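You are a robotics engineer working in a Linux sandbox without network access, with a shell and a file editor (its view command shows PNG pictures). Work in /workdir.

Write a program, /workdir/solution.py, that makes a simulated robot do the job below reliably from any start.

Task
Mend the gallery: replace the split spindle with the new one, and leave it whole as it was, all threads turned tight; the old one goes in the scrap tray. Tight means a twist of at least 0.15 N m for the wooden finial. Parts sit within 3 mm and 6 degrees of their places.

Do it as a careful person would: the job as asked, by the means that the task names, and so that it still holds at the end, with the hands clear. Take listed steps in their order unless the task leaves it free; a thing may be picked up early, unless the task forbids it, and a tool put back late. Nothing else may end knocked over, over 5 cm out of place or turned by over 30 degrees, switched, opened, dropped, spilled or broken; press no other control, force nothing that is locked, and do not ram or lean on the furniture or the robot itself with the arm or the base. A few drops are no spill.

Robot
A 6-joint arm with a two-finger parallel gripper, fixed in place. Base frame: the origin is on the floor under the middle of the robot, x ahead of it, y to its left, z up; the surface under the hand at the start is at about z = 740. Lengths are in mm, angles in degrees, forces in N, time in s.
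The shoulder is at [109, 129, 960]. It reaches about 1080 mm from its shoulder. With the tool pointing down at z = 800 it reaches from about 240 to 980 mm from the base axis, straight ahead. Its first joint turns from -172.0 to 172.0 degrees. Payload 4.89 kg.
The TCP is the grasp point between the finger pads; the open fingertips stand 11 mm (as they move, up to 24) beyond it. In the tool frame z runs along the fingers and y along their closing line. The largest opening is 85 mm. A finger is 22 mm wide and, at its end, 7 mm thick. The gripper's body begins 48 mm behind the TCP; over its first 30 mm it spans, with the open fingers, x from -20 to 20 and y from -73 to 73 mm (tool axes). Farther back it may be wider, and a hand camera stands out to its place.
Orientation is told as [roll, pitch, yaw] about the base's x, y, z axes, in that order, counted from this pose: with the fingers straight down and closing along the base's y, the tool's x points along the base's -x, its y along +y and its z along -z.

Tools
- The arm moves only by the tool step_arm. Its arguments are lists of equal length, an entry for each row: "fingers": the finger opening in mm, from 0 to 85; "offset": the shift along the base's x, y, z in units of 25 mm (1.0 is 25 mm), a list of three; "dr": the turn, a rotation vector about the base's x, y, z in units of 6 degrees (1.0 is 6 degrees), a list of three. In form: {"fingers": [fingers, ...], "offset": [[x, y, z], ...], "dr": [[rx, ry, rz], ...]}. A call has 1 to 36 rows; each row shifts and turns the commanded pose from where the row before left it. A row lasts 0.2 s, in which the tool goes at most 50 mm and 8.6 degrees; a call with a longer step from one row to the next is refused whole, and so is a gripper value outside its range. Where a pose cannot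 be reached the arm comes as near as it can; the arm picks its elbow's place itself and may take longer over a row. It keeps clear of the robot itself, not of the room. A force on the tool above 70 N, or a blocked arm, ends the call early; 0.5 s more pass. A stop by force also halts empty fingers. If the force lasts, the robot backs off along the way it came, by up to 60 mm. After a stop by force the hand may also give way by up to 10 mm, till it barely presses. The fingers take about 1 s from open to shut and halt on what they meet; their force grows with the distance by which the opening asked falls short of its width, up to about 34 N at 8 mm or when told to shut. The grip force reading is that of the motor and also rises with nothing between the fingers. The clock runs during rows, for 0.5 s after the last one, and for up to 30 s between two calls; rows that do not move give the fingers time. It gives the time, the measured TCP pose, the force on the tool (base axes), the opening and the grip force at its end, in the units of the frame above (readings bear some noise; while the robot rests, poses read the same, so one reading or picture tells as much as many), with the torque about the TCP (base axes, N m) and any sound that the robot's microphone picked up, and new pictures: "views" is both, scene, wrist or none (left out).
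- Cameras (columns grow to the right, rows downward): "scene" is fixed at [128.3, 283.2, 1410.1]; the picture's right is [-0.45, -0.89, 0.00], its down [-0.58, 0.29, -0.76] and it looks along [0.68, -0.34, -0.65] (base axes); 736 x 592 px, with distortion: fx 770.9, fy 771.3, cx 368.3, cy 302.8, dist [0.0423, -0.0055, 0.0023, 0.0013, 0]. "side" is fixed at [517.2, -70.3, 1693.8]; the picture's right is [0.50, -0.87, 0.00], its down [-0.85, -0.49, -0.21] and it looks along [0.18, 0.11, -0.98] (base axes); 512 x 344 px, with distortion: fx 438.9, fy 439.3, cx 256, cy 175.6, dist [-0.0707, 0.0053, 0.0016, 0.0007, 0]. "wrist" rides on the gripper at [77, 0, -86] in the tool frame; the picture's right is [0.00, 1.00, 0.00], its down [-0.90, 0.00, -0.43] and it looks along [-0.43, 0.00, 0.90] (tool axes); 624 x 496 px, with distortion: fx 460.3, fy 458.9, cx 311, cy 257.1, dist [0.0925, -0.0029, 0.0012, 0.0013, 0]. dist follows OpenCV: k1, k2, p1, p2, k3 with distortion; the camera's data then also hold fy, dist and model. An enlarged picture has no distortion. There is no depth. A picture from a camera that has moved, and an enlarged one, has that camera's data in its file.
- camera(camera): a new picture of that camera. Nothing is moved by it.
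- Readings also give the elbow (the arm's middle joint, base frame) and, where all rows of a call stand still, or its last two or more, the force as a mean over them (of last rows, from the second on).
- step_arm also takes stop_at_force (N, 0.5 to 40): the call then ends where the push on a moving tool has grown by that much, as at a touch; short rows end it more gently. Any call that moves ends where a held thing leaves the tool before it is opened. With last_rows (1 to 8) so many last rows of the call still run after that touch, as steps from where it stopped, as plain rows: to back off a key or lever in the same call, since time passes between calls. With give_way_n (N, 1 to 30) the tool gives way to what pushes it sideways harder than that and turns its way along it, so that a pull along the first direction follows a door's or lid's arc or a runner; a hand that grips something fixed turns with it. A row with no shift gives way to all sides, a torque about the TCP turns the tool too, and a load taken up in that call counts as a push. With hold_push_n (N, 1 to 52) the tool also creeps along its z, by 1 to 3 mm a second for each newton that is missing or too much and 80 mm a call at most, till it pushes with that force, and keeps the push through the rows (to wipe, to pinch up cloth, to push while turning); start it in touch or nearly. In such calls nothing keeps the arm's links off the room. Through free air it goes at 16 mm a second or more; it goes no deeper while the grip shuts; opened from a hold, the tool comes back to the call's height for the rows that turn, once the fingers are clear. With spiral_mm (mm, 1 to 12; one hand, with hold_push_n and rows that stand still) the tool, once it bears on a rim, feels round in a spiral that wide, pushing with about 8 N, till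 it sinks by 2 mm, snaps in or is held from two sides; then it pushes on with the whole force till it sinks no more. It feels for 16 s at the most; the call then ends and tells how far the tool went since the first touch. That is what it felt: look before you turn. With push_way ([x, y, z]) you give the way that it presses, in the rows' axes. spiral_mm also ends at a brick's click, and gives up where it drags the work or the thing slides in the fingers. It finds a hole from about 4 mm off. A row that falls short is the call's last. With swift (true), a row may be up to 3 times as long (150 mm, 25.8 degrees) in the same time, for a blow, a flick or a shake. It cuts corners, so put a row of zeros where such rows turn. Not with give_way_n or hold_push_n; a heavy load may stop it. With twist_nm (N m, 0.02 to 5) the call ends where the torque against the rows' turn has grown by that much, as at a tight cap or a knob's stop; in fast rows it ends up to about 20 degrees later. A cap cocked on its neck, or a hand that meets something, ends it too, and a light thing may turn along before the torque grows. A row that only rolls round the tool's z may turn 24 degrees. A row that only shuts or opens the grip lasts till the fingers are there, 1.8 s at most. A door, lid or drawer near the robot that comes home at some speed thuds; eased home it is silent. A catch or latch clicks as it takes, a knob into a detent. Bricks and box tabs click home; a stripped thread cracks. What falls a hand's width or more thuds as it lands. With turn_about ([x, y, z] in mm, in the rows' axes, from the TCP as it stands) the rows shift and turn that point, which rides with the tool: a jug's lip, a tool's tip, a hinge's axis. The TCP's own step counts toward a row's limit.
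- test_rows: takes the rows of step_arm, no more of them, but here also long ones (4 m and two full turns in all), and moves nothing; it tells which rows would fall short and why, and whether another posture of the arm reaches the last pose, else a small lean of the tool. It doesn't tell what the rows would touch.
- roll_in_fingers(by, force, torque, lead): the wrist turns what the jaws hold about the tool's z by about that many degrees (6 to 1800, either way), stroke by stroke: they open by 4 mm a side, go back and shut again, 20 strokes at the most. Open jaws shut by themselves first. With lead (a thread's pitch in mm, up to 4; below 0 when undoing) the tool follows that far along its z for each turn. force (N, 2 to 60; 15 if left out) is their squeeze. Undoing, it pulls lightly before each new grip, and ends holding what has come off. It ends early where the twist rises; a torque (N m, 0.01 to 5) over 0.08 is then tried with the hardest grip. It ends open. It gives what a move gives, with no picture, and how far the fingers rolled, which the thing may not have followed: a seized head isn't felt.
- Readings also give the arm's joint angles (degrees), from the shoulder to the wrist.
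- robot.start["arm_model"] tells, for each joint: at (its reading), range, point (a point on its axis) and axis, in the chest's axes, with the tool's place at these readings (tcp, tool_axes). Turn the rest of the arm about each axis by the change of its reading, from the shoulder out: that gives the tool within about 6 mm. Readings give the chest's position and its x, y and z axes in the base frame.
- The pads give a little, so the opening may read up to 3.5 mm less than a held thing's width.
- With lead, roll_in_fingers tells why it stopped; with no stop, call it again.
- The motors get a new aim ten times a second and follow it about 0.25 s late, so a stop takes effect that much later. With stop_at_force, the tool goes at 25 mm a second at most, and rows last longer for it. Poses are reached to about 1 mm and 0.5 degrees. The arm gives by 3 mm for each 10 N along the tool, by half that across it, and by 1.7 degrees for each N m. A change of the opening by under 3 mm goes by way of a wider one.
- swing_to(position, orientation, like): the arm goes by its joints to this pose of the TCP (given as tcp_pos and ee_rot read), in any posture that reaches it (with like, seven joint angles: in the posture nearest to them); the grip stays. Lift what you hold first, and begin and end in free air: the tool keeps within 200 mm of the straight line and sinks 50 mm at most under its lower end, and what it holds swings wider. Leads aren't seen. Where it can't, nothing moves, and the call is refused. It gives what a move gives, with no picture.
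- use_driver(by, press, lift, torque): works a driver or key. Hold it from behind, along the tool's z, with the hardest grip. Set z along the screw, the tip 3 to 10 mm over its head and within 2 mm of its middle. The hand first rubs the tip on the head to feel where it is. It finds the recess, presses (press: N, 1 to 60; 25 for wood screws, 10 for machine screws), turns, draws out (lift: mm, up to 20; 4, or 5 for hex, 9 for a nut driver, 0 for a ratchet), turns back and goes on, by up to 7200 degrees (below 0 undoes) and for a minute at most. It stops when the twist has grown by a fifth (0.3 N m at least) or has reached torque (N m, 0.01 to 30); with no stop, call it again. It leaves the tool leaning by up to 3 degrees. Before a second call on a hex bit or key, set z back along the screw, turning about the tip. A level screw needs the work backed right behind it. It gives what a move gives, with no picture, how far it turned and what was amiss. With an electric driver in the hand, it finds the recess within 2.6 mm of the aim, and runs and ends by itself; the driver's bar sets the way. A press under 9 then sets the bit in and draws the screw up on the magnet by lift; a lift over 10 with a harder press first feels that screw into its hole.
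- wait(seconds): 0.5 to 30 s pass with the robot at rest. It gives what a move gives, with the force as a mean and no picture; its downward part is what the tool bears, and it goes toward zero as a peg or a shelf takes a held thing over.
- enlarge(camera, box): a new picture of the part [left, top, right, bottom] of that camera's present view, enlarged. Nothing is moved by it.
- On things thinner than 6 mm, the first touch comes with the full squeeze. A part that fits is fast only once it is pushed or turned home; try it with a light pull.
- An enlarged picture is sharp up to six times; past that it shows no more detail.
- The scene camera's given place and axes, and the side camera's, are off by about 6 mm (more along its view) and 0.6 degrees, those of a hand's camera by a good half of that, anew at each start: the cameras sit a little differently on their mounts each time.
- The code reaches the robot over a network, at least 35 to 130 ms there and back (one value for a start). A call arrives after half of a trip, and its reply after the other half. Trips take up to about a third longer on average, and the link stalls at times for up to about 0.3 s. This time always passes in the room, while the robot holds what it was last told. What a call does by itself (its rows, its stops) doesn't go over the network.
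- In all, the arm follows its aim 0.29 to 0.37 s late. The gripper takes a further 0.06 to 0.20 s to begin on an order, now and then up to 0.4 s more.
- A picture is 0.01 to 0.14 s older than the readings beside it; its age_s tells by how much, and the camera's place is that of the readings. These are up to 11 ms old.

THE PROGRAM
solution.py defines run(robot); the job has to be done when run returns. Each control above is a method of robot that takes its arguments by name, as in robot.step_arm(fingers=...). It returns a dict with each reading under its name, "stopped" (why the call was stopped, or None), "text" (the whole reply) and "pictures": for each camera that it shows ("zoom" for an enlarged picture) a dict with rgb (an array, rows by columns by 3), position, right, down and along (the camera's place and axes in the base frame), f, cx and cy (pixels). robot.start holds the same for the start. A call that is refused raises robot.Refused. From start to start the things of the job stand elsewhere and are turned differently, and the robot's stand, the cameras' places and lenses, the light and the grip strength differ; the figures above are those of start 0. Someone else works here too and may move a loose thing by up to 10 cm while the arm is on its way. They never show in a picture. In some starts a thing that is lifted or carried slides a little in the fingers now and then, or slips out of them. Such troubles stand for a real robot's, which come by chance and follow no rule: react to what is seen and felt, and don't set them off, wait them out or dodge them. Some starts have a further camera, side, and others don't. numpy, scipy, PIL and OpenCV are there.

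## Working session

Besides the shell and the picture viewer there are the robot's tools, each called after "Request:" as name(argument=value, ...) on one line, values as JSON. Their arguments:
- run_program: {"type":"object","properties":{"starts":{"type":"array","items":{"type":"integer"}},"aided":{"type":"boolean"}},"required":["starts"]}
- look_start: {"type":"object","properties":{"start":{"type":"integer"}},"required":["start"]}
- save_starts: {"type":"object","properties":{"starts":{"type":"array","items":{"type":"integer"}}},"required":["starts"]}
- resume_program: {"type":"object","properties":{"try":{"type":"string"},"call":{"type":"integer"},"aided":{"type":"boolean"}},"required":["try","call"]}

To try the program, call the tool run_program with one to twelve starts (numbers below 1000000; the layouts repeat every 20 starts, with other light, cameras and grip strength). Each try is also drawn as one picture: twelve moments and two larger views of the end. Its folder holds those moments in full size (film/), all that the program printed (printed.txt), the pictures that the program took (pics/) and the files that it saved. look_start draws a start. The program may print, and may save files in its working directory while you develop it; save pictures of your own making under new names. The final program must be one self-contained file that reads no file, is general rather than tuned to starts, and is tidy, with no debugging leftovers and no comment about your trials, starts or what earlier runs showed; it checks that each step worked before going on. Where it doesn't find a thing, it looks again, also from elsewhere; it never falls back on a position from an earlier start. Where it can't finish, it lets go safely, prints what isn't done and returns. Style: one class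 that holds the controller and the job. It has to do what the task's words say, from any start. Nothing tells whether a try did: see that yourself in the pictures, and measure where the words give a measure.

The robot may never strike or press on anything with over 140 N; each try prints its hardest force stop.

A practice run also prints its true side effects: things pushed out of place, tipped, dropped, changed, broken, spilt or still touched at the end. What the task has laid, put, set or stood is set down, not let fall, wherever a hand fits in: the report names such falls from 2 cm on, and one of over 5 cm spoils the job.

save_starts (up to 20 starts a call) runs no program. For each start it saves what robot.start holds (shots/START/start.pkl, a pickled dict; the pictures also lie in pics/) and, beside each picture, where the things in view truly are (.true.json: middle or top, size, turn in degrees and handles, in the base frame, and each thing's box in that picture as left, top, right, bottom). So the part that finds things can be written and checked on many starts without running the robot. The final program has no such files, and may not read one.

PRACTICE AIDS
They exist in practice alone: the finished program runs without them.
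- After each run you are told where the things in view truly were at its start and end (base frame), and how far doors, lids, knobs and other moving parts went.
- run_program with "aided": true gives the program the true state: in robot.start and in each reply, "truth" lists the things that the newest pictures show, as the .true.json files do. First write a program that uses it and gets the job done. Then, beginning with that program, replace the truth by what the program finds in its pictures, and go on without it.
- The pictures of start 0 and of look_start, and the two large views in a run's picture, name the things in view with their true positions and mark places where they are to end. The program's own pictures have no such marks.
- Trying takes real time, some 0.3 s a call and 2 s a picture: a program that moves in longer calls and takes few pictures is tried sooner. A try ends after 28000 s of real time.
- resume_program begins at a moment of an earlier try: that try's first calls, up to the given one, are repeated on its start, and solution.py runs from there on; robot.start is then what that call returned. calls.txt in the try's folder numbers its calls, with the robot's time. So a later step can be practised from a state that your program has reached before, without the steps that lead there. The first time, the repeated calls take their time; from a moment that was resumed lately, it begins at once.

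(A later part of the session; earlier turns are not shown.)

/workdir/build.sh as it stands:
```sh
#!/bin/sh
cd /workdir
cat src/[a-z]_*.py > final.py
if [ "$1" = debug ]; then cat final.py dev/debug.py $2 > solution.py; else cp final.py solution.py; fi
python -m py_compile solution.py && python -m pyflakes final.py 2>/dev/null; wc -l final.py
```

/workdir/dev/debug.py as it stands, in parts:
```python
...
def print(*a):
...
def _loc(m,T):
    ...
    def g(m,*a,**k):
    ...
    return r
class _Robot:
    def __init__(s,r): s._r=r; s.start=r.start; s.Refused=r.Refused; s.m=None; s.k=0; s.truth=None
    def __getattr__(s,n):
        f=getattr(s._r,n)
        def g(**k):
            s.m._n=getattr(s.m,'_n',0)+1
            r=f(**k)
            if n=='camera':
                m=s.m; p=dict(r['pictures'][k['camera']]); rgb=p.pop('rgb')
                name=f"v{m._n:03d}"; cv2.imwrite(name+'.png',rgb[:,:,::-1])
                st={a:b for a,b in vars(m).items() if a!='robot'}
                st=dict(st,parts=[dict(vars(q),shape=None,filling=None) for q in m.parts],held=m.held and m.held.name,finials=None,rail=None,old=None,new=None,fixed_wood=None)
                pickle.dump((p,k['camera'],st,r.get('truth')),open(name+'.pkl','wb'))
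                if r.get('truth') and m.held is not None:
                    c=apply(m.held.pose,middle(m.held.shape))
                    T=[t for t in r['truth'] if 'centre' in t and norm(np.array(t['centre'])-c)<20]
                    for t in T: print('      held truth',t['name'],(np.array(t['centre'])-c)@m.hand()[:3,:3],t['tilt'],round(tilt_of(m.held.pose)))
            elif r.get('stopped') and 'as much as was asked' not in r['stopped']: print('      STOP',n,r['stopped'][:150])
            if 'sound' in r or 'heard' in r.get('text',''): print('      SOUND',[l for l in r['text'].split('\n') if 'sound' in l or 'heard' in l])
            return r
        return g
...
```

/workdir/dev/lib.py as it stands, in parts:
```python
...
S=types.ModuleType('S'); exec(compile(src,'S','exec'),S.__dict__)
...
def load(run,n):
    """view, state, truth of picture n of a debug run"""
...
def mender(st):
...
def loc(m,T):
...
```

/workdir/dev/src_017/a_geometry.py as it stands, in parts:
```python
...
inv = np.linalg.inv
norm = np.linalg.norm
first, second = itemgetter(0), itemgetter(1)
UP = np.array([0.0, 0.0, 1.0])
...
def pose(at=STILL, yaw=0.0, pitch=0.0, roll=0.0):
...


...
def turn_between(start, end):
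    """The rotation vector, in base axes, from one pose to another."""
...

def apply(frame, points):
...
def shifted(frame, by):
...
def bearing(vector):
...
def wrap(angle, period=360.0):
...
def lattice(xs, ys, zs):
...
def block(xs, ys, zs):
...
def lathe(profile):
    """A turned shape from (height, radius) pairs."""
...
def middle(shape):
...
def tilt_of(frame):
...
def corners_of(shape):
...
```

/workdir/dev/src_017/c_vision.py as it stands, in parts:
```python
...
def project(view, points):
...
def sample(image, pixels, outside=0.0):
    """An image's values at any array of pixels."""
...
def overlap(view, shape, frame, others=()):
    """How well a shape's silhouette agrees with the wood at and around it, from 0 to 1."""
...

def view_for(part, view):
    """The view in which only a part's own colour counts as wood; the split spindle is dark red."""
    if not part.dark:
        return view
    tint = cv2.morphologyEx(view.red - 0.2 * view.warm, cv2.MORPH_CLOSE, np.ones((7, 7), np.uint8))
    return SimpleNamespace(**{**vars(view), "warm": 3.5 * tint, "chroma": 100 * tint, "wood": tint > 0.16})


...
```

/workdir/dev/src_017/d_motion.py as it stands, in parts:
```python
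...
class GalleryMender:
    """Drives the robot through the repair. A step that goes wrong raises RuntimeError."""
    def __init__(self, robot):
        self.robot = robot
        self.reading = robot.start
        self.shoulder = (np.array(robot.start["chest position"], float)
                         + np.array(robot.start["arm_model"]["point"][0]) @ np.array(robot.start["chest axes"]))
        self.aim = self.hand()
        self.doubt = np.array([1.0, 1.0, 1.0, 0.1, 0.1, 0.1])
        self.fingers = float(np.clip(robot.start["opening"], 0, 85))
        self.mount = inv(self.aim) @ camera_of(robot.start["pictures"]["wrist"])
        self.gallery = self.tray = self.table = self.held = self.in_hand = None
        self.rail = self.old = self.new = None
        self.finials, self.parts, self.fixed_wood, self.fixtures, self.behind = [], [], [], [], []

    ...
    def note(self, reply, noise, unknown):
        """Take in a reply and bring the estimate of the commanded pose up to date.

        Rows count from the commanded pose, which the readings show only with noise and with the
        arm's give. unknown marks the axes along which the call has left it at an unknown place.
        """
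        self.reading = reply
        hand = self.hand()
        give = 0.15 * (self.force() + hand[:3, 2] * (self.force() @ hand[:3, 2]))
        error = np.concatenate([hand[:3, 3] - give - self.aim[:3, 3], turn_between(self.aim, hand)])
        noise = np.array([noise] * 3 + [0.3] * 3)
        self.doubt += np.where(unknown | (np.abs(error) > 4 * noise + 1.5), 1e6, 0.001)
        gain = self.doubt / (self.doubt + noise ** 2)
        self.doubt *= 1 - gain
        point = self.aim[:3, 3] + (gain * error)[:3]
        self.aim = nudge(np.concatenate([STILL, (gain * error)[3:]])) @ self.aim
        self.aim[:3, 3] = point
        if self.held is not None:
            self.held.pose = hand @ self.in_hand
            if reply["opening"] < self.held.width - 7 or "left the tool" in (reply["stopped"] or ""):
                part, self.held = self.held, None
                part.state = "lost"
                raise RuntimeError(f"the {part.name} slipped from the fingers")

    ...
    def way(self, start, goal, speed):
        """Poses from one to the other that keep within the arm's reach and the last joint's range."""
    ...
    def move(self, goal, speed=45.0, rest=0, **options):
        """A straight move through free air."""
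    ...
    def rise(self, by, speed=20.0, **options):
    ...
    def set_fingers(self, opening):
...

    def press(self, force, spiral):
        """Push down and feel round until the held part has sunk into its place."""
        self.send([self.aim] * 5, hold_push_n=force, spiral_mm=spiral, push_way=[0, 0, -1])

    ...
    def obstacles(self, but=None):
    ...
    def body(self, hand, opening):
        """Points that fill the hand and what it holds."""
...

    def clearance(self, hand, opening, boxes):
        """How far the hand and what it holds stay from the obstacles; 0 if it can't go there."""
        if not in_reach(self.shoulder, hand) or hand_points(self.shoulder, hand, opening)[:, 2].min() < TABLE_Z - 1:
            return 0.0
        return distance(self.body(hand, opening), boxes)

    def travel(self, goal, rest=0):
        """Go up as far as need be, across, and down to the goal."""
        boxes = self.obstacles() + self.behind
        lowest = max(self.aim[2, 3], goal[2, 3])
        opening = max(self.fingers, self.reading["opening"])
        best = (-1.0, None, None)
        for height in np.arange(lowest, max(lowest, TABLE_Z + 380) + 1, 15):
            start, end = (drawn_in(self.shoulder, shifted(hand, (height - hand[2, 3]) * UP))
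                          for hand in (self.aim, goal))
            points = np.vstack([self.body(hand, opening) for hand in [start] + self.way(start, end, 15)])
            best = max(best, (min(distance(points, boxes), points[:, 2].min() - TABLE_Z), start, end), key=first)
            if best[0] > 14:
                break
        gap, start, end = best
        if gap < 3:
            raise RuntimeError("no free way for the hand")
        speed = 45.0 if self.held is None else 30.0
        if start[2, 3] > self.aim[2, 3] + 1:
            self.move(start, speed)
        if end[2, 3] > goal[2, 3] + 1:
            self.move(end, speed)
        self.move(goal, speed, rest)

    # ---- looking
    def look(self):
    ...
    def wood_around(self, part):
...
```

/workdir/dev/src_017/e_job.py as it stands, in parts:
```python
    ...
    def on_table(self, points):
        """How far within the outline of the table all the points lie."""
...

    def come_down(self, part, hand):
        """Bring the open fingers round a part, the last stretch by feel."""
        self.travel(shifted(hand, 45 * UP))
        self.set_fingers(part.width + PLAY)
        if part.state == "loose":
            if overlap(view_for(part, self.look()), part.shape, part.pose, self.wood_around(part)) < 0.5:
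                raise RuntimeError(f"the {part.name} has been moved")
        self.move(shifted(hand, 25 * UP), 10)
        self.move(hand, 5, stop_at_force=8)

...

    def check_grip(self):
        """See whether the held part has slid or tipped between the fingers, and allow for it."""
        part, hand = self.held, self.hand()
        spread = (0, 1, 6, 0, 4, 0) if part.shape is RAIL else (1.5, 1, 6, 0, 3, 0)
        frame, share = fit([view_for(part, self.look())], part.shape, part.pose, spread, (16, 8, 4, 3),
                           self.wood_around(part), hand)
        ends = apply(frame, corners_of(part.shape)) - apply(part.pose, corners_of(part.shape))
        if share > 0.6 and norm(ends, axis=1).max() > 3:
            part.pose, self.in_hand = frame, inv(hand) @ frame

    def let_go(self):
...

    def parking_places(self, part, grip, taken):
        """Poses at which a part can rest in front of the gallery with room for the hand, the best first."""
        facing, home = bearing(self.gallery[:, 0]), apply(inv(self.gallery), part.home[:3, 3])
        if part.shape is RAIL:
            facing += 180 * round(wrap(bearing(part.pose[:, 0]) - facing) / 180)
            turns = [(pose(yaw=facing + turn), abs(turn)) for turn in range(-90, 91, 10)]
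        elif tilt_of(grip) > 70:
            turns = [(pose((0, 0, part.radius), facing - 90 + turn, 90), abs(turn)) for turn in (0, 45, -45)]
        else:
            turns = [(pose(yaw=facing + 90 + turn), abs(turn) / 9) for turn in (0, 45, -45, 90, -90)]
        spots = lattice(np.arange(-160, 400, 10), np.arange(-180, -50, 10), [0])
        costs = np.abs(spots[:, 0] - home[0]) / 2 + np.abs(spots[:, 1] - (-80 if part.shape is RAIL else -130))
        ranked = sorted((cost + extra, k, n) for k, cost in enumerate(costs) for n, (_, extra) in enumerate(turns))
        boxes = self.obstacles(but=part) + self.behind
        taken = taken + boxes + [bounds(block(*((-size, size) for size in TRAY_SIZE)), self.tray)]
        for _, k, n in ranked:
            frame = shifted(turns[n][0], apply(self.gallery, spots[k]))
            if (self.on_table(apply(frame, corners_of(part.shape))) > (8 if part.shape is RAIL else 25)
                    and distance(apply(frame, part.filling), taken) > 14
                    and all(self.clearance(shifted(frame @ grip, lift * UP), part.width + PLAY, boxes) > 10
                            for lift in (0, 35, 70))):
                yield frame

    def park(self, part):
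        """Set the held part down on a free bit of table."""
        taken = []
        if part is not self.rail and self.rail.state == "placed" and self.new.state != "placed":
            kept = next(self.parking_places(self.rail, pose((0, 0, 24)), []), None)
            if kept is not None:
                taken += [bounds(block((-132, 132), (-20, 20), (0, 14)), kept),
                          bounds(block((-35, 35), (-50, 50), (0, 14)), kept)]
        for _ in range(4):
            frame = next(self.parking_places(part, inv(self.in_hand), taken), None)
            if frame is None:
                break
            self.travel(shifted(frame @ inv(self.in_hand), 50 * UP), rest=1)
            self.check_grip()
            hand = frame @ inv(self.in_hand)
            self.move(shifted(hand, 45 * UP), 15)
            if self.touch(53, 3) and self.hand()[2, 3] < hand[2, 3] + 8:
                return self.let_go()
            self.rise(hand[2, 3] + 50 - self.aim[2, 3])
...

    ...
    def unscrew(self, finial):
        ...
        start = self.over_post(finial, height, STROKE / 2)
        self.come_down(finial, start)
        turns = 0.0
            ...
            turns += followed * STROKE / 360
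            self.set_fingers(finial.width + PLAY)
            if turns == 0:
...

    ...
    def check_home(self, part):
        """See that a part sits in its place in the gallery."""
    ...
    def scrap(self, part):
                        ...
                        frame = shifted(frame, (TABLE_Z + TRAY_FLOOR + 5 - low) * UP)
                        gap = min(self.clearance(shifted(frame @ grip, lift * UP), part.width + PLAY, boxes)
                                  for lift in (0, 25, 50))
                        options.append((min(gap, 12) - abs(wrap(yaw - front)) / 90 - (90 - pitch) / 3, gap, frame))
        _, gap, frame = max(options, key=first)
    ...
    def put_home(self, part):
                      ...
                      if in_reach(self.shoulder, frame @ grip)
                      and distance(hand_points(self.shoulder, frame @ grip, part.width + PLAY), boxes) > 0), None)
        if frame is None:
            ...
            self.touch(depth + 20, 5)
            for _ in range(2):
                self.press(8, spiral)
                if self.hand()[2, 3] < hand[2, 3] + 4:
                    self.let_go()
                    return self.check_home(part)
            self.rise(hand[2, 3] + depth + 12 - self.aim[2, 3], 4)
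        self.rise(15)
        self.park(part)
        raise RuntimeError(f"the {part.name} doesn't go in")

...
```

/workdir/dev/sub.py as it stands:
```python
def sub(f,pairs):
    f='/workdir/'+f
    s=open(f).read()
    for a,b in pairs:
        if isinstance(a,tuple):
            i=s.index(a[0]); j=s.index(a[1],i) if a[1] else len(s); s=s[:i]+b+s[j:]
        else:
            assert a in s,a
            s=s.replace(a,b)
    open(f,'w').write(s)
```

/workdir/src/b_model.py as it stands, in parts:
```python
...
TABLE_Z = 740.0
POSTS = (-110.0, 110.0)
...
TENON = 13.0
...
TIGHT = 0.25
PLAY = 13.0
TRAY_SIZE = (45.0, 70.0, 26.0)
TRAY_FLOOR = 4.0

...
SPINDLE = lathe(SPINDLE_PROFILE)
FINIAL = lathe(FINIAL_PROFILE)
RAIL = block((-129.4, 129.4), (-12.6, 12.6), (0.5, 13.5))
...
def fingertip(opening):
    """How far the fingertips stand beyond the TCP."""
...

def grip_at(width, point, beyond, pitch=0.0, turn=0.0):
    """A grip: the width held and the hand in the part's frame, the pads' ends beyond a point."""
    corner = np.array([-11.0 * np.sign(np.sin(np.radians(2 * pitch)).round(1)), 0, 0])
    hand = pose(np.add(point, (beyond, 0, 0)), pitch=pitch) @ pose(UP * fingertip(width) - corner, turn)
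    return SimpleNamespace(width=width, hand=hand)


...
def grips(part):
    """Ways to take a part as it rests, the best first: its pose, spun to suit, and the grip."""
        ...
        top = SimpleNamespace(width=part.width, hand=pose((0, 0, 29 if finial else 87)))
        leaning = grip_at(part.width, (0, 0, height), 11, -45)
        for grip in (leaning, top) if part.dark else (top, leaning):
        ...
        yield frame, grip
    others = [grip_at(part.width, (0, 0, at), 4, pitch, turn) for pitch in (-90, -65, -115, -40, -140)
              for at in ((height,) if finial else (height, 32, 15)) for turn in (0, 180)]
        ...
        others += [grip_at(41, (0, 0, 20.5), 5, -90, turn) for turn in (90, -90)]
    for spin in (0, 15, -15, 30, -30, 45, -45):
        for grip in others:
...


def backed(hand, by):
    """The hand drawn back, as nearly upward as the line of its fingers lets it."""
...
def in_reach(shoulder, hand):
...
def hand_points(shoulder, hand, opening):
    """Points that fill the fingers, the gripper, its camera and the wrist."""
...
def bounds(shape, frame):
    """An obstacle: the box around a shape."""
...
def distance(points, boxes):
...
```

```bash
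cd /workdir && cat > /tmp/e2.py <<'EOF'
import sys; sys.path.insert(0,'/workdir/dev')
from sub import sub
sub('src/b_model.py',[
('''    corner = np.array([-11.0 * np.sign(np.sin(np.radians(2 * pitch)).round(1)), 0, 0])
    hand = pose(np.add(point, (beyond, 0, 0)), pitch=pitch) @ pose(UP * fingertip(width) - corner, turn)
''','''    corner = (11 * np.sign(pitch + 90), 0, 0)
    hand = pose((beyond, 0, height), pitch=pitch) @ pose(UP * fingertip(width) - corner, turn)
'''),
('''def grip_at(width, point, beyond, pitch=0.0, turn=0.0):
    """A grip: the width held and the hand in the part's frame, the pads' ends beyond a point."""''',
'''def side_grip(width, height, beyond, pitch, turn=0):
    """A grip on a turned part: the hand leans against its axis, and the pads end beyond it."""'''),
('grip_at(part.width, (0, 0, height),','side_grip(part.width, height,'),
(('    others = [grip_at','    for spin in'),
'''    others = [side_grip(part.width, at, depth, pitch, turn) for pitch in (-90, -65, -115, -40, -140)
              for at in ((height,) if finial else (height, 32, 15)) for depth in (beyond, 3.5) for turn in (0, 180)]
    if finial:
        others += [side_grip(41, 20.5, 5, -90, turn) for turn in (90, -90)]
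'''),
])
sub('src/d_motion.py',[
('        self.mount = inv(self.aim)','        self.span = 0.0\n        self.mount = inv(self.aim)'),
('reply["opening"] < self.held.width - 7','reply["opening"] < self.span - 7'),
('''    def press(self, force''','''    def open_fingers(self):
        self.set_fingers(self.span + PLAY)

    def press(self, force'''),
(('    def clearance(','    def travel('),'''    def clearance(self, hand, opening, boxes, backs=(0,)):
        """How far the hand and what it holds stay from the obstacles on their way in; 0 if it can't go there."""
        if tilt_of(hand) > 61 or not in_reach(self.shoulder, hand):
            return 0.0
        gap = 999.0 * (hand_points(self.shoulder, hand, opening)[:, 2].min() > TABLE_Z - 1)
        for back in backs:
            if gap > 0:
                gap = min(gap, distance(self.body(backed(hand, back), opening), boxes))
        return gap

'''),
('''        if start[2, 3] > self.aim[2, 3] + 1:
            self.move(start, speed)
        if end[2, 3] > goal[2, 3] + 1:
            self.move(end, speed)
        self.move(goal, speed, rest)
''','''        stops = [start] * (start[2, 3] > self.aim[2, 3] + 1) + [end] * (end[2, 3] > goal[2, 3] + 1) + [goal]
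        for stop in stops:
            points = np.vstack([self.body(hand, opening) for hand in self.way(self.aim, stop, 15)])
            guard = {"stop_at_force": 15} if distance(points, boxes) < 8 else {}
            self.move(stop, 5 if guard else speed, rest if stop is goal else 0, **guard)
'''),
('''        stops = [start] * (start[2, 3] > self.aim[2, 3] + 1) + [end] * (end[2, 3] > goal[2, 3] + 1) + [goal]
        for stop in stops:
''','''        for stop in [hand for hand, low in ((start, self.aim), (end, goal)) if hand[2, 3] > low[2, 3] + 1] + [goal]:
'''),
])
sub('src/c_vision.py',[
('def view_for(','''def hole_depth(view, rail, x):
    """How much less like wood the rail's upper face is at x than round it; nan where it isn't seen."""
    rims = [apply(rail, lathe([(13.5, radius)] * 2)[0] + (x, 0, 0)) for radius in (1.5, 6.5)]
    inner, outer = (np.median(sample(np.where(view.hidden, np.nan, view.chroma), project(view, rim), np.nan))
                    for rim in rims)
    return 1 - inner / max(outer, 5.0)


def view_for('''),
])
sub('src/e_job.py',[
(('    def come_down(','    def check_grip('),'''    def come_down(self, part, hand, width):
        """Bring the open fingers round a part, the last stretch by feel."""
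        self.span = width
        self.open_fingers()
        self.travel(backed(hand, 45), rest=1)
        if part.state == "loose":
            if overlap(view_for(part, self.look()), part.shape, part.pose, self.wood_around(part)) < 0.5:
                raise RuntimeError(f"the {part.name} has been moved")
        self.move(backed(hand, 25), 10)
        self.move(hand, 5, stop_at_force=8)
        if part is self.rail and part.state == "loose":
            view = self.look()
            if any(hole_depth(view, part.pose, x) < 0.3 for x in POSTS):
                raise RuntimeError(f"the {part.name} has been moved")

    def close_on(self, part):
        self.set_fingers(0)
        if self.reading["grasp_force"] < 15:
            self.set_fingers(0)
        if abs(self.reading["opening"] - self.span) > 3.5:
            self.open_fingers()
            raise RuntimeError(f"the fingers missed the {part.name}")

    def hold(self, part, hand):
        self.held, self.in_hand, part.state = part, inv(hand), "held"

    def best_grip(self, part):
        """The first grip with ample room, or else the roomiest, and the pose of the part that it refers to."""
        for room in (self.behind, []):
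            boxes, best = self.obstacles(but=part) + room, (0.5, None, None)
            for frame, grip in grips(part):
                gap = self.clearance(frame @ grip.hand, grip.width + PLAY, boxes, WAY_IN)
                best = max(best, (gap, frame, grip), key=first)
                if gap > 6:
                    break
            if best[1] is not None:
                return best[1:]
        raise RuntimeError(f"there is no room to take the {part.name}")

    def pick(self, part):
        frame, grip = self.best_grip(part)
        self.come_down(part, frame @ grip.hand, grip.width)
        self.close_on(part)
        felt = (inv(frame @ grip.hand) @ self.hand())[:3, 3]
        self.hold(part, grip.hand @ pose(felt * (1, 0, 1)))
        self.move(backed(self.aim, TENON + 5 if part.shape is SPINDLE else 25), 4, stop_at_force=15)

'''),
('''        self.set_fingers(part.width + PLAY)
        self.rise(45, 12)''','''        self.open_fingers()
        self.rise(45, 12)'''),
(('    def parking_places(','    def park('),'''    def parking_places(self, part, grip, opening, taken):
        """Poses at which a part can rest in front of the gallery with room for the hand, the best first."""
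        facing, home = bearing(self.gallery[:, 0]), apply(inv(self.gallery), part.home[:3, 3])
        if part.shape is RAIL:
            facing += 180 * round(wrap(bearing(part.pose[:, 0]) - facing) / 180)
            turns = [(pose(yaw=facing + turn), abs(turn)) for turn in range(-90, 91, 10)]
        elif part.shape is FINIAL and tilt_of(grip) < 55:
            turns = [(pose(yaw=facing + 90 + turn), abs(turn) / 9) for turn in (0, 45, -45, 90, -90, 180)]
        else:
            pitch = min(90, tilt_of(grip) + 60)
            turns = [(pose((0, 0, part.radius), facing - 90 + turn, pitch), abs(turn)) for turn in (0, 45, -45)]
        spots = lattice(np.arange(-160, 400, 10), np.arange(-180, -50, 10), [0])
        costs = np.abs(spots[:, 0] - home[0]) / 2 + np.abs(spots[:, 1] - (-80 if part.shape is RAIL else -130))
        ranked = sorted((cost + extra, k, n) for k, cost in enumerate(costs) for n, (_, extra) in enumerate(turns))
        boxes = self.obstacles(but=part) + self.behind
        taken = taken + boxes + [bounds(block(*((-size, size) for size in TRAY_SIZE)), self.tray)]
        for _, k, n in ranked:
            frame = shifted(turns[n][0], apply(self.gallery, spots[k]))
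            if (self.on_table(apply(frame, corners_of(part.shape))) > (8 if part.shape is RAIL else 25)
                    and distance(apply(frame, part.filling), taken) > 14
                    and self.clearance(shifted(frame @ grip, 2 * UP), opening, boxes, WAY_IN) > 10):
                yield frame

'''),
('self.parking_places(self.rail, pose((0, 0, 24)), [])','self.parking_places(self.rail, next(grips(self.rail))[1].hand, 39, [])'),
('bounds(block((-35, 35), (-50, 50), (0, 14)), kept)','bounds(block((-70, 0), (-50, 50), (0, 14)), kept)'),
('self.parking_places(part, inv(self.in_hand), taken)','self.parking_places(part, inv(self.in_hand), self.span + PLAY, taken)'),
('self.come_down(finial, start)','self.come_down(finial, start, finial.width)'),
('self.set_fingers(finial.width + PLAY)','self.open_fingers()'),
('''                        gap = min(self.clearance(shifted(frame @ grip, lift * UP), part.width + PLAY, boxes)
                                  for lift in (0, 25, 50))
''','''                        gap = self.clearance(frame @ grip, self.span + PLAY, boxes, WAY_IN)
'''),
('hand_points(self.shoulder, frame @ grip, part.width + PLAY)','hand_points(self.shoulder, frame @ grip, self.span + PLAY)'),
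('''            for _ in range(2):
                self.press(8, spiral)
                if self.hand()[2, 3] < hand[2, 3] + 4:
                    self.let_go()
                    return self.check_home(part)
''','''            for _ in range(2):
                if self.hand()[2, 3] > hand[2, 3] + 3:
                    self.press(8, spiral)
            if self.hand()[2, 3] < hand[2, 3] + 4:
                self.send([self.aim] * 5, hold_push_n=6, push_way=[0, 0, -1])
                self.let_go()
                return self.check_home(part)
'''),
])
sub('src/b_model.py',[('PLAY = 13.0\n','PLAY = 13.0\nWAY_IN = (0, 20, 45, 80, 120, 160)\n')])
EOF
python /tmp/e2.py && ./build.sh && cat > dev/inject.py <<'EOF'


# ---- slip injection (practice only)
import random
_rng=random.Random(int(time.time()*1000)%100000)
INJ=dict(plan={},rows=0)
_send=GalleryMender.send
def send(m,poses,**o):
    key=(getattr(m,'_step',None))
    if m.held is None or 'hold_push_n' in o or key not in INJ['plan']: return _send(m,poses,**o)
    # distance-or-time budget
    prev=m.aim
    for k,p in enumerate(poses):
        d=norm(p[:3,3]-prev[:3,3]); prev=p
        INJ['plan'][key]-=(min(d,8)+d/4) if d>0.3 else 0
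        if INJ['plan'][key]<=0:
            del INJ['plan'][key]
            rows=[m.aim]+poses[:k+2]
            sh=np.array([b[:3,3]-a[:3,3] for a,b in zip(rows,rows[1:])]); tu=np.array([turn_between(a,b) for a,b in zip(rows,rows[1:])])
            f=[0.0 if i<k-1 else m.span+10 for i in range(len(sh))]
            if len(f)<3: f+=[m.span+10]*2; sh=np.vstack([sh,np.zeros((2,3))]); tu=np.vstack([tu,np.zeros((2,3))])
            f,sh,tu=f[-36:],sh[-36:],tu[-36:]
            oo={a:b for a,b in o.items() if a=='stop_at_force'}
            print(f"INJECT {key} at part {_loc(m,p@m.in_hand)}")
            r=m.robot.step_arm(fingers=f,offset=(sh/25).round(5).tolist(),dr=(tu/6).round(5).tolist(),**oo)
            r=m.robot.wait(seconds=1.5)
            m.aim=rows[-1].copy(); r=dict(r,stopped='the held thing left the tool'); m.fingers=m.span+10
            m.note(r,0.5,np.ones(6,bool))
    return _send(m,poses,**o)
GalleryMender.send=send
_attempt=GalleryMender.attempt
BUDGET={'take off the left finial':300,'take off the right finial':300,'take off the hand rail':230,'lay the split spindle in the tray':330,
 'set the new spindle in':260,'put the hand rail back':260,'screw on the left finial':260,'screw on the right finial':260}
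def attempt(m,name,step,*a):
    m._step=name
    if name in BUDGET and name in WHICH: INJ['plan'][name]=_rng.uniform(5,BUDGET[name])
    ok=_attempt(m,name,step,*a)
    print(f"STEP {name} {'ok' if ok else 'FAILED'}")
    if not ok and name in BUDGET:
        try:
            if m.held is not None: m.park(m.held)
        except RuntimeError: return False
        return True if GO_ON else ok
    return ok and name!=LAST
GalleryMender.attempt=attempt
WHICH=set(BUDGET); GO_ON=True; LAST=None
_locate=GalleryMender.locate
def locate(m,part,seen=()):
    lost=part.state=='lost' and not seen
    n0=getattr(m,'_n',0)
    try: _locate(m,part,seen)
    finally:
        if lost:
            import glob
            T={}
            for f in sorted(glob.glob('v*.pkl')):
                if int(f[1:-4])>n0:
                    for t in pickle.load(open(f,'rb'))[3] or []:
                        if 'centre' in t and (('finial' in t['name'])==('finial' in part.name)) and (('rail' in t['name'])==('rail' in part.name)) and (('split' in t['name'])==('split' in part.name)):
                            c=apply(inv(m.gallery),t['centre'])
                            if t['name']=='spindle' and abs(c[1])<2 and t['tilt']<4 and abs(c[0]+36)>5: continue
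                            T[tuple(np.round(c/15))]=f"{c.round(0)} tilt{t['tilt']} yaw{wrap(t.get('yaw',0)-bearing(m.gallery[:,0])):.0f}"
            print(f"LANDED {part.name} calls {n0}-{m._n} truth {list(T.values())} found {part.state} mid {apply(inv(m.gallery)@part.pose,middle(part.shape)).round(0)} t{tilt_of(part.pose):.0f}")
GalleryMender.locate=locate
EOF
./build.sh debug dev/inject.py
```

```text
1342 final.py
1342 final.py
```

```bash
cd /workdir && ls runs/017_start108/*.png | tr '\n' ' ' | sed 's/runs\/017_start108\///g'; python - <<'EOF'
import sys; sys.path.insert(0,'/workdir/dev')
from lib import *
import re
ns=sorted(int(f[-7:-4]) for f in glob.glob('/workdir/runs/017_start108/v*.pkl'))
v,st,tr=load('017_start108',ns[-1]); m=mender(st)
p=m.finials[0]; print(loc(m,p.pose))
t=time.time(); f,g=m.best_grip(p); print(loc(m,f@g.hand),g.width,time.time()-t)
for run in ('017_start103','017_start101'):
  for f in sorted(glob.glob(f'/workdir/runs/{run}/v*.pkl')):
    v,st,tr=load(run,int(f[-7:-4]))
    if not st['parts'] or v.cam!='wrist': continue
    m=mender(st)
    if m.rail.state in('loose','held'):
        print(run,f[-7:-4],m.rail.state,np.array([S.hole_depth(v,m.rail.pose,x) for x in (-110,110,-106,106,-100,100,-72,0,36)]))
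EOF
```

```text
film.png v003.png v004.png v005.png v007.png v009.png v011.png v013.png v015.png v018.png v021.png v023.png v025.png v026.png v029.png v032.png v085.png v092.png v147.png v154.png v162.png v166.png v179.png v183.png v192.png v194.png v196.png v199.png v202.png v204.png v206.png v210.png v215.png v219.png v227.png v229.png v232.png v234.png v236.png v240.png v245.png v248.png v256.png v258.png v261.png v263.png v265.png v269.png v274.png v281.png v283.png v285.png v290.png v292.png v294.png v297.png v299.png v301.png v308.png v310.png v312.png v317.png [-96.1 -65.5  11. ] y53.4 t89.2
[-76.  -67.5  27.9] y84.2 t0.8 41 0.056246280670166016
017_start103 160 held [  nan   nan   nan   nan   nan   nan -0.1  -0.05 -0.03]
017_start103 164 held [  nan   nan   nan   nan   nan   nan -0.08 -0.01 -0.01]
017_start103 177 loose [  nan  0.06   nan  0.18   nan  0.23   nan -0.04  0.03]
017_start103 181 loose [nan nan nan nan nan nan nan nan nan]
017_start103 190 loose [nan nan nan nan nan nan nan nan nan]
017_start103 192 loose [nan nan nan nan nan nan nan nan nan]
017_start103 194 loose [  nan  0.68   nan  0.01   nan -0.01   nan   nan -0.06]
017_start103 197 loose [nan nan nan nan nan nan nan nan nan]
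017_start103 200 loose [ 0.49   nan  0.02   nan -0.04   nan -0.02   nan   nan]
017_start103 202 loose [ 0.6    nan  0.1    nan -0.06   nan -0.04 -0.01  0.01]
017_start103 204 loose [ 0.46   nan  0.06   nan -0.03   nan -0.01 -0.01   nan]
017_start103 208 loose [ 0.51   nan  0.06   nan -0.03   nan -0.01   nan   nan]
017_start103 213 loose [ 0.49   nan  0.06   nan -0.05   nan -0.     nan   nan]
017_start103 217 loose [nan nan nan nan nan nan nan nan nan]
017_start103 225 loose [nan nan nan nan nan nan nan nan nan]
017_start103 227 loose [nan nan nan nan nan nan nan nan nan]
017_start103 230 loose [ 0.65  0.47  0.14  0.2  -0.1   0.01 -0.09 -0.01 -0.  ]
017_start103 232 loose [ 0.66  0.58  0.22  0.19 -0.07  0.01 -0.07 -0.1  -0.  ]
017_start103 234 loose [ 0.56  0.41  0.16  0.12 -0.07 -0.01 -0.03 -0.02  0.  ]
017_start103 238 loose [  nan -0.02   nan -0.01   nan -0.02  0.17 -0.01  0.04]
017_start103 243 held [  nan   nan   nan   nan   nan   nan  0.45 -0.02 -0.05]
017_start103 246 held [  nan   nan   nan   nan   nan   nan -0.12 -0.03 -0.14]
017_start103 265 held [  nan   nan   nan   nan   nan   nan  0.56 -0.01 -0.08]
017_start103 274 loose [ 0.76 -0.    0.67  0.    0.58  0.01  0.68 -0.02 -0.02]
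017_start103 276 loose [ 0.86  0.    0.77  0.02  0.74  0.01  0.76 -0.07 -0.05]
017_start103 278 loose [ 0.64 -0.01  0.67  0.    0.71  0.01  0.9  -0.01 -0.02]
017_start103 282 loose [  nan   nan  0.1    nan -0.11   nan -0.03 -0.04 -0.  ]
017_start103 287 held [  nan   nan  0.21   nan -0.11   nan -0.03 -0.04   nan]
017_start103 290 held [  nan   nan  0.08   nan -0.04   nan -0.05 -0.07   nan]
017_start103 298 loose [0.39  nan 0.16  nan 0.2   nan 0.14  nan 0.14]
017_start103 300 loose [ nan 0.52  nan 0.16  nan 0.16  nan 0.15 0.16]
017_start101 164 held [  nan   nan   nan   nan   nan   nan -0.03 -0.   -0.01]
017_start101 168 held [  nan   nan   nan   nan   nan   nan -0.1   0.01 -0.03]
017_start101 180 loose [ nan 0.1   nan 0.19  nan 0.17  nan  nan  nan]
017_start101 184 loose [  nan   nan   nan   nan   nan   nan   nan -0.1  -0.09]
017_start101 193 loose [  nan   nan   nan   nan   nan   nan -0.05 -0.13 -0.1 ]
017_start101 195 loose [  nan   nan   nan   nan   nan   nan   nan   nan -0.08]
017_start101 197 loose [  nan  0.73   nan  0.11   nan -0.1    nan -0.08 -0.07]
017_start101 200 loose [  nan   nan   nan   nan   nan   nan   nan -0.09 -0.09]
017_start101 203 loose [ 0.48   nan  0.01   nan -0.05   nan -0.05   nan   nan]
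017_start101 205 loose [ 0.57   nan  0.14   nan -0.06   nan -0.05 -0.    0.  ]
017_start101 207 loose [ 0.4    nan  0.05   nan -0.05   nan -0.02  0.     nan]
017_start101 211 loose [ 0.48   nan  0.01   nan -0.07   nan -0.04   nan   nan]
017_start101 216 loose [ 0.44   nan -0.03   nan -0.03   nan -0.04   nan   nan]
017_start101 220 loose [nan nan nan nan nan nan nan nan nan]
017_start101 228 loose [nan nan nan nan nan nan nan nan nan]
017_start101 230 loose [nan nan nan nan nan nan nan nan nan]
017_start101 233 loose [ 0.57  0.5   0.14  0.16 -0.06 -0.06 -0.03 -0.02 -0.01]
017_start101 235 loose [ 0.57  0.66  0.21  0.07 -0.12 -0.05 -0.09 -0.08 -0.04]
017_start101 237 loose [ 0.46  0.47  0.17  0.05 -0.05 -0.04 -0.02 -0.02 -0.02]
017_start101 241 loose [  nan   nan   nan   nan   nan   nan -0.12 -0.02  0.01]
017_start101 246 held [  nan   nan   nan   nan   nan   nan -0.13 -0.02 -0.02]
017_start101 249 held [  nan   nan   nan   nan   nan   nan -0.04 -0.08 -0.  ]
017_start101 257 loose [-0.01   nan -0.01   nan -0.01   nan  0.   -0.02  0.07]
017_start101 259 loose [  nan  0.91   nan -0.23   nan -0.12   nan -0.01  0.13]
```

```bash
cd /workdir && python - <<'EOF'
import sys; sys.path.insert(0,'/workdir/dev')
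from sub import sub
sub('src/e_job.py',[('if any(hole_depth(view, part.pose, x) < 0.3 for x in POSTS):','if any(max(hole_depth(view, part.pose, x + off) for off in (-2, 0, 2)) < 0.27 for x in POSTS):')])
sub('dev/debug.py',[('class _Robot:','''_hd=hole_depth
def hole_depth(v,r,x):
    d=_hd(v,r,x)
    if d==d: print(f"      hole {x} {d:.2f}")
    return d
class _Robot:''')])
EOF
./build.sh debug dev/inject.py
```

```text
1342 final.py
```

Request:
run_program(starts=[200,201,202,204,205,207,213,214], aided=true)

```text
start 200: the program ran to its end; ended at 519 s after 326 calls; force stops 0; side effects: ga finial0 is still touched; picture: runs/018_start200/film.png
truly, at the start (base frame, mm): spindle middle [639.0, 146.0, 803.0], turned -45.0 degrees; spindle middle [491.0, 124.0, 794.0], turned -45.0 degrees; spindle middle [689.0, 95.0, 803.0], turned -45.0 degrees; spindle middle [715.0, 70.0, 803.0], turned -45.0 degrees; spindle middle [740.0, 45.0, 803.0], turned -45.0 degrees; gallery hand rail middle [689.0, 95.0, 848.0], turned -45.0 degrees; wooden finial middle [612.0, 173.0, 875.0], turned -45.0 degrees; wooden finial middle [767.0, 18.0, 875.0], turned -45.0 degrees; split spindle middle [664.0, 121.0, 803.0], turned -45.0 degrees; scrap tray top [810.0, -124.0, 744.0], turned -45.0 degrees
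truly, at the end (base frame, mm): spindle middle [491.0, 124.0, 794.0], turned -45.0 degrees; spindle middle [689.0, 95.0, 803.0], turned -45.0 degrees; spindle middle [715.0, 70.0, 803.0], turned -45.0 degrees; spindle middle [740.0, 45.0, 803.0], turned -45.0 degrees; gallery hand rail middle [689.0, 95.0, 848.0], turned -45.0 degrees; wooden finial middle [626.0, -38.0, 835.0], turned 149.0 degrees; wooden finial middle [767.0, 18.0, 875.0], turned -45.0 degrees; scrap tray top [810.0, -124.0, 744.0], turned -45.0 degrees; scrap tray middle [810.0, -124.0, 753.0], turned -45.0 degrees; gallery leaflet middle [908.0, 177.0, 873.0], turned -61.0 degrees
Not done: take off the left finial; take off the right finial; take off the hand rail; lay the split spindle in the tray; set the new spindle in; put the hand rail back; screw on the left finial; screw on the right finial

start 201: the program ran to its end; ended at 1380 s after 700 calls; force stops 0; side effects: ga rail is still touched; ga split was dropped, not set down; picture: runs/018_start201/film.png
truly, at the start (base frame, mm): spindle middle [198.0, 655.0, 803.0], turned 0.0 degrees; spindle middle [110.0, 535.0, 794.0], turned 0.0 degrees; spindle middle [270.0, 655.0, 803.0], turned 0.0 degrees; spindle middle [306.0, 655.0, 803.0], turned 0.0 degrees; spindle middle [342.0, 655.0, 803.0], turned 0.0 degrees; gallery hand rail middle [270.0, 655.0, 848.0], turned 0.0 degrees; wooden finial middle [160.0, 655.0, 875.0], turned 0.0 degrees; wooden finial middle [380.0, 655.0, 875.0], turned 0.0 degrees; split spindle middle [234.0, 655.0, 803.0], turned 0.0 degrees; scrap tray top [420.0, 569.0, 744.0], turned -86.0 degrees
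truly, at the end (base frame, mm): spindle middle [198.0, 655.0, 803.0], turned 1.0 degrees; spindle middle [234.0, 655.0, 803.0], turned -164.0 degrees; spindle middle [270.0, 655.0, 803.0], turned -4.0 degrees; spindle middle [306.0, 655.0, 803.0], turned 0.0 degrees; spindle middle [342.0, 655.0, 803.0], turned 0.0 degrees; gallery hand rail middle [281.0, 537.0, 949.0], turned -20.0 degrees; wooden finial middle [170.0, 481.0, 760.0], turned 54.0 degrees; wooden finial middle [440.0, 495.0, 760.0], turned -15.0 degrees; split spindle middle [431.0, 588.0, 751.0], turned 87.0 degrees; scrap tray top [422.0, 570.0, 744.0], turned -87.0 degrees; scrap tray middle [422.0, 570.0, 753.0], turned -87.0 degrees; gallery leaflet middle [437.0, 867.0, 873.0], turned -14.0 degrees
Not done: put the hand rail back; screw on the left finial; screw on the right finial

start 202: the program ran to its end; ended at 1532 s after 920 calls; force stops 0; side effects: ga split was dropped, not set down; picture: runs/018_start202/film.png
truly, at the start (base frame, mm): spindle middle [298.0, 605.0, 803.0], turned 0.0 degrees; spindle middle [210.0, 485.0, 794.0], turned 0.0 degrees; spindle middle [370.0, 605.0, 803.0], turned 0.0 degrees; spindle middle [406.0, 605.0, 803.0], turned 0.0 degrees; spindle middle [442.0, 605.0, 803.0], turned 0.0 degrees; gallery hand rail middle [370.0, 605.0, 848.0], turned 0.0 degrees; wooden finial middle [260.0, 605.0, 875.0], turned 0.0 degrees; wooden finial middle [480.0, 605.0, 875.0], turned 0.0 degrees; split spindle middle [334.0, 605.0, 803.0], turned 0.0 degrees; scrap tray top [291.0, 471.0, 744.0], turned 5.0 degrees; scrap tray middle [291.0, 471.0, 753.0], turned 5.0 degrees
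truly, at the end (base frame, mm): spindle middle [298.0, 605.0, 803.0], turned 0.0 degrees; spindle middle [334.0, 605.0, 803.0], turned 47.0 degrees; spindle middle [370.0, 605.0, 803.0], turned -4.0 degrees; spindle middle [406.0, 605.0, 803.0], turned 0.0 degrees; spindle middle [442.0, 605.0, 803.0], turned 0.0 degrees; gallery hand rail middle [371.0, 605.0, 848.0], turned 0.0 degrees; wooden finial middle [391.0, 453.0, 752.0], turned 180.0 degrees; wooden finial middle [480.0, 605.0, 875.0], turned 55.0 degrees; split spindle middle [355.0, 556.0, 747.0], turned -101.0 degrees; scrap tray top [291.0, 470.0, 744.0], turned 5.0 degrees; scrap tray middle [291.0, 470.0, 753.0], turned 5.0 degrees
The gallery is mended.

start 204: the program ran to its end; ended at 900 s after 547 calls; force stops 0; side effects: none; picture: runs/018_start204/film.png
truly, at the start (base frame, mm): spindle middle [348.0, 505.0, 803.0], turned 0.0 degrees; spindle middle [260.0, 385.0, 794.0], turned 0.0 degrees; spindle middle [420.0, 505.0, 803.0], turned 0.0 degrees; spindle middle [456.0, 505.0, 803.0], turned 0.0 degrees; spindle middle [492.0, 505.0, 803.0], turned 0.0 degrees; gallery hand rail middle [420.0, 505.0, 848.0], turned 0.0 degrees; wooden finial middle [310.0, 505.0, 875.0], turned 0.0 degrees; wooden finial middle [530.0, 505.0, 875.0], turned 0.0 degrees; split spindle middle [384.0, 505.0, 803.0], turned 0.0 degrees; scrap tray top [660.0, 435.0, 744.0], turned 0.0 degrees
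truly, at the end (base frame, mm): spindle middle [348.0, 505.0, 803.0], turned 0.0 degrees; spindle middle [384.0, 505.0, 803.0], turned 105.0 degrees; spindle middle [420.0, 505.0, 803.0], turned 0.0 degrees; spindle middle [456.0, 505.0, 803.0], turned 0.0 degrees; spindle middle [492.0, 505.0, 803.0], turned 0.0 degrees; gallery hand rail middle [420.0, 505.0, 848.0], turned 0.0 degrees; wooden finial middle [310.0, 505.0, 875.0], turned -107.0 degrees; wooden finial middle [530.0, 505.0, 875.0], turned -135.0 degrees; split spindle middle [668.0, 429.0, 751.0], turned 1.0 degrees; scrap tray top [660.0, 435.0, 744.0], turned 0.0 degrees; scrap tray middle [660.0, 435.0, 753.0], turned 0.0 degrees
The gallery is mended.

start 205: the program ran to its end; ended at 1206 s after 738 calls; force stops 0; side effects: ga split was dropped, not set down; picture: runs/018_start205/film.png
truly, at the start (base frame, mm): spindle middle [298.0, 705.0, 803.0], turned 0.0 degrees; spindle middle [210.0, 585.0, 794.0], turned 0.0 degrees; spindle middle [370.0, 705.0, 803.0], turned 0.0 degrees; spindle middle [406.0, 705.0, 803.0], turned 0.0 degrees; spindle middle [442.0, 705.0, 803.0], turned 0.0 degrees; gallery hand rail middle [370.0, 705.0, 848.0], turned 0.0 degrees; wooden finial middle [260.0, 705.0, 875.0], turned 0.0 degrees; wooden finial middle [480.0, 705.0, 875.0], turned 0.0 degrees; split spindle middle [334.0, 705.0, 803.0], turned 0.0 degrees; scrap tray top [610.0, 635.0, 744.0], turned 0.0 degrees
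truly, at the end (base frame, mm): spindle middle [298.0, 705.0, 803.0], turned 0.0 degrees; spindle middle [334.0, 705.0, 803.0], turned 75.0 degrees; spindle middle [370.0, 705.0, 803.0], turned 0.0 degrees; spindle middle [406.0, 705.0, 803.0], turned 0.0 degrees; spindle middle [442.0, 705.0, 803.0], turned 0.0 degrees; gallery hand rail middle [370.0, 704.0, 848.0], turned 0.0 degrees; wooden finial middle [260.0, 705.0, 875.0], turned 61.0 degrees; wooden finial middle [480.0, 705.0, 875.0], turned 82.0 degrees; split spindle middle [422.0, 653.0, 747.0], turned 97.0 degrees; scrap tray top [610.0, 635.0, 744.0], turned 0.0 degrees; scrap tray middle [610.0, 635.0, 753.0], turned 0.0 degrees
The gallery is mended.

start 207: the program ran to its end; ended at 1009 s after 603 calls; force stops 0; side effects: ga split was dropped, not set down; picture: runs/018_start207/film.png
truly, at the start (base frame, mm): spindle middle [655.0, -248.0, 803.0], turned -90.0 degrees; spindle middle [535.0, -160.0, 794.0], turned -90.0 degrees; spindle middle [655.0, -320.0, 803.0], turned -90.0 degrees; spindle middle [655.0, -356.0, 803.0], turned -90.0 degrees; spindle middle [655.0, -392.0, 803.0], turned -90.0 degrees; gallery hand rail middle [655.0, -320.0, 848.0], turned -90.0 degrees; wooden finial middle [655.0, -210.0, 875.0], turned -90.0 degrees; wooden finial middle [655.0, -430.0, 875.0], turned -90.0 degrees; split spindle middle [655.0, -284.0, 803.0], turned -90.0 degrees; scrap tray top [585.0, -560.0, 744.0], turned -90.0 degrees; gallery leaflet middle [838.0, -347.0, 873.0], turned -80.0 degrees
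truly, at the end (base frame, mm): spindle middle [655.0, -248.0, 803.0], turned -90.0 degrees; spindle middle [655.0, -284.0, 803.0], turned -90.0 degrees; spindle middle [655.0, -320.0, 803.0], turned -90.0 degrees; spindle middle [655.0, -356.0, 803.0], turned -90.0 degrees; spindle middle [655.0, -392.0, 803.0], turned -90.0 degrees; gallery hand rail middle [655.0, -319.0, 848.0], turned -90.0 degrees; wooden finial middle [655.0, -210.0, 875.0], turned -138.0 degrees; wooden finial middle [655.0, -430.0, 875.0], turned 40.0 degrees; split spindle middle [578.0, -554.0, 751.0], turned -90.0 degrees; scrap tray top [585.0, -560.0, 744.0], turned -90.0 degrees; gallery leaflet middle [838.0, -347.0, 873.0], turned -80.0 degrees; scrap tray middle [585.0, -560.0, 753.0], turned -90.0 degrees
The gallery is mended.

start 213: the program ran to its end; ended at 1028 s after 632 calls; force stops 0; side effects: ga split was dropped, not set down; picture: runs/018_start213/film.png
truly, at the start (base frame, mm): spindle middle [298.0, 655.0, 803.0], turned 0.0 degrees; spindle middle [210.0, 535.0, 794.0], turned 0.0 degrees; spindle middle [370.0, 655.0, 803.0], turned 0.0 degrees; spindle middle [406.0, 655.0, 803.0], turned 0.0 degrees; spindle middle [442.0, 655.0, 803.0], turned 0.0 degrees; gallery hand rail middle [370.0, 655.0, 848.0], turned 0.0 degrees; wooden finial middle [260.0, 655.0, 875.0], turned 0.0 degrees; wooden finial middle [480.0, 655.0, 875.0], turned 0.0 degrees; split spindle middle [334.0, 655.0, 803.0], turned 0.0 degrees; scrap tray top [610.0, 585.0, 744.0], turned 0.0 degrees; scrap tray middle [610.0, 585.0, 753.0], turned 0.0 degrees
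truly, at the end (base frame, mm): spindle middle [298.0, 655.0, 803.0], turned 0.0 degrees; spindle middle [334.0, 655.0, 803.0], turned 0.0 degrees; spindle middle [370.0, 655.0, 803.0], turned 0.0 degrees; spindle middle [406.0, 655.0, 803.0], turned 0.0 degrees; spindle middle [442.0, 655.0, 803.0], turned 0.0 degrees; gallery hand rail middle [371.0, 654.0, 848.0], turned 0.0 degrees; wooden finial middle [260.0, 655.0, 875.0], turned -92.0 degrees; wooden finial middle [480.0, 655.0, 875.0], turned 73.0 degrees; split spindle middle [613.0, 588.0, 751.0], turned 180.0 degrees; scrap tray top [608.0, 589.0, 744.0], turned 0.0 degrees; scrap tray middle [608.0, 589.0, 753.0], turned 0.0 degrees
The gallery is mended.

start 214: the program ran to its end; ended at 920 s after 565 calls; force stops 0; side effects: ga split was dropped, not set down; picture: runs/018_start214/film.png
truly, at the start (base frame, mm): spindle middle [709.0, 217.0, 803.0], turned -45.0 degrees; spindle middle [562.0, 194.0, 794.0], turned -45.0 degrees; spindle middle [760.0, 166.0, 803.0], turned -45.0 degrees; spindle middle [786.0, 141.0, 803.0], turned -45.0 degrees; spindle middle [811.0, 115.0, 803.0], turned -45.0 degrees; gallery hand rail middle [760.0, 166.0, 848.0], turned -45.0 degrees; wooden finial middle [682.0, 244.0, 875.0], turned -45.0 degrees; wooden finial middle [838.0, 88.0, 875.0], turned -45.0 degrees; split spindle middle [735.0, 192.0, 803.0], turned -45.0 degrees; scrap tray top [880.0, -53.0, 744.0], turned -45.0 degrees
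truly, at the end (base frame, mm): spindle middle [709.0, 217.0, 803.0], turned -45.0 degrees; spindle middle [734.0, 192.0, 803.0], turned -42.0 degrees; spindle middle [760.0, 166.0, 803.0], turned -45.0 degrees; spindle middle [786.0, 141.0, 803.0], turned -45.0 degrees; spindle middle [811.0, 115.0, 803.0], turned -45.0 degrees; gallery hand rail middle [760.0, 166.0, 848.0], turned -45.0 degrees; wooden finial middle [682.0, 244.0, 875.0], turned -163.0 degrees; wooden finial middle [838.0, 88.0, 875.0], turned 162.0 degrees; split spindle middle [716.0, 118.0, 747.0], turned -132.0 degrees; scrap tray top [880.0, -53.0, 744.0], turned -45.0 degrees; scrap tray middle [880.0, -53.0, 753.0], turned -45.0 degrees
The gallery is mended.
```

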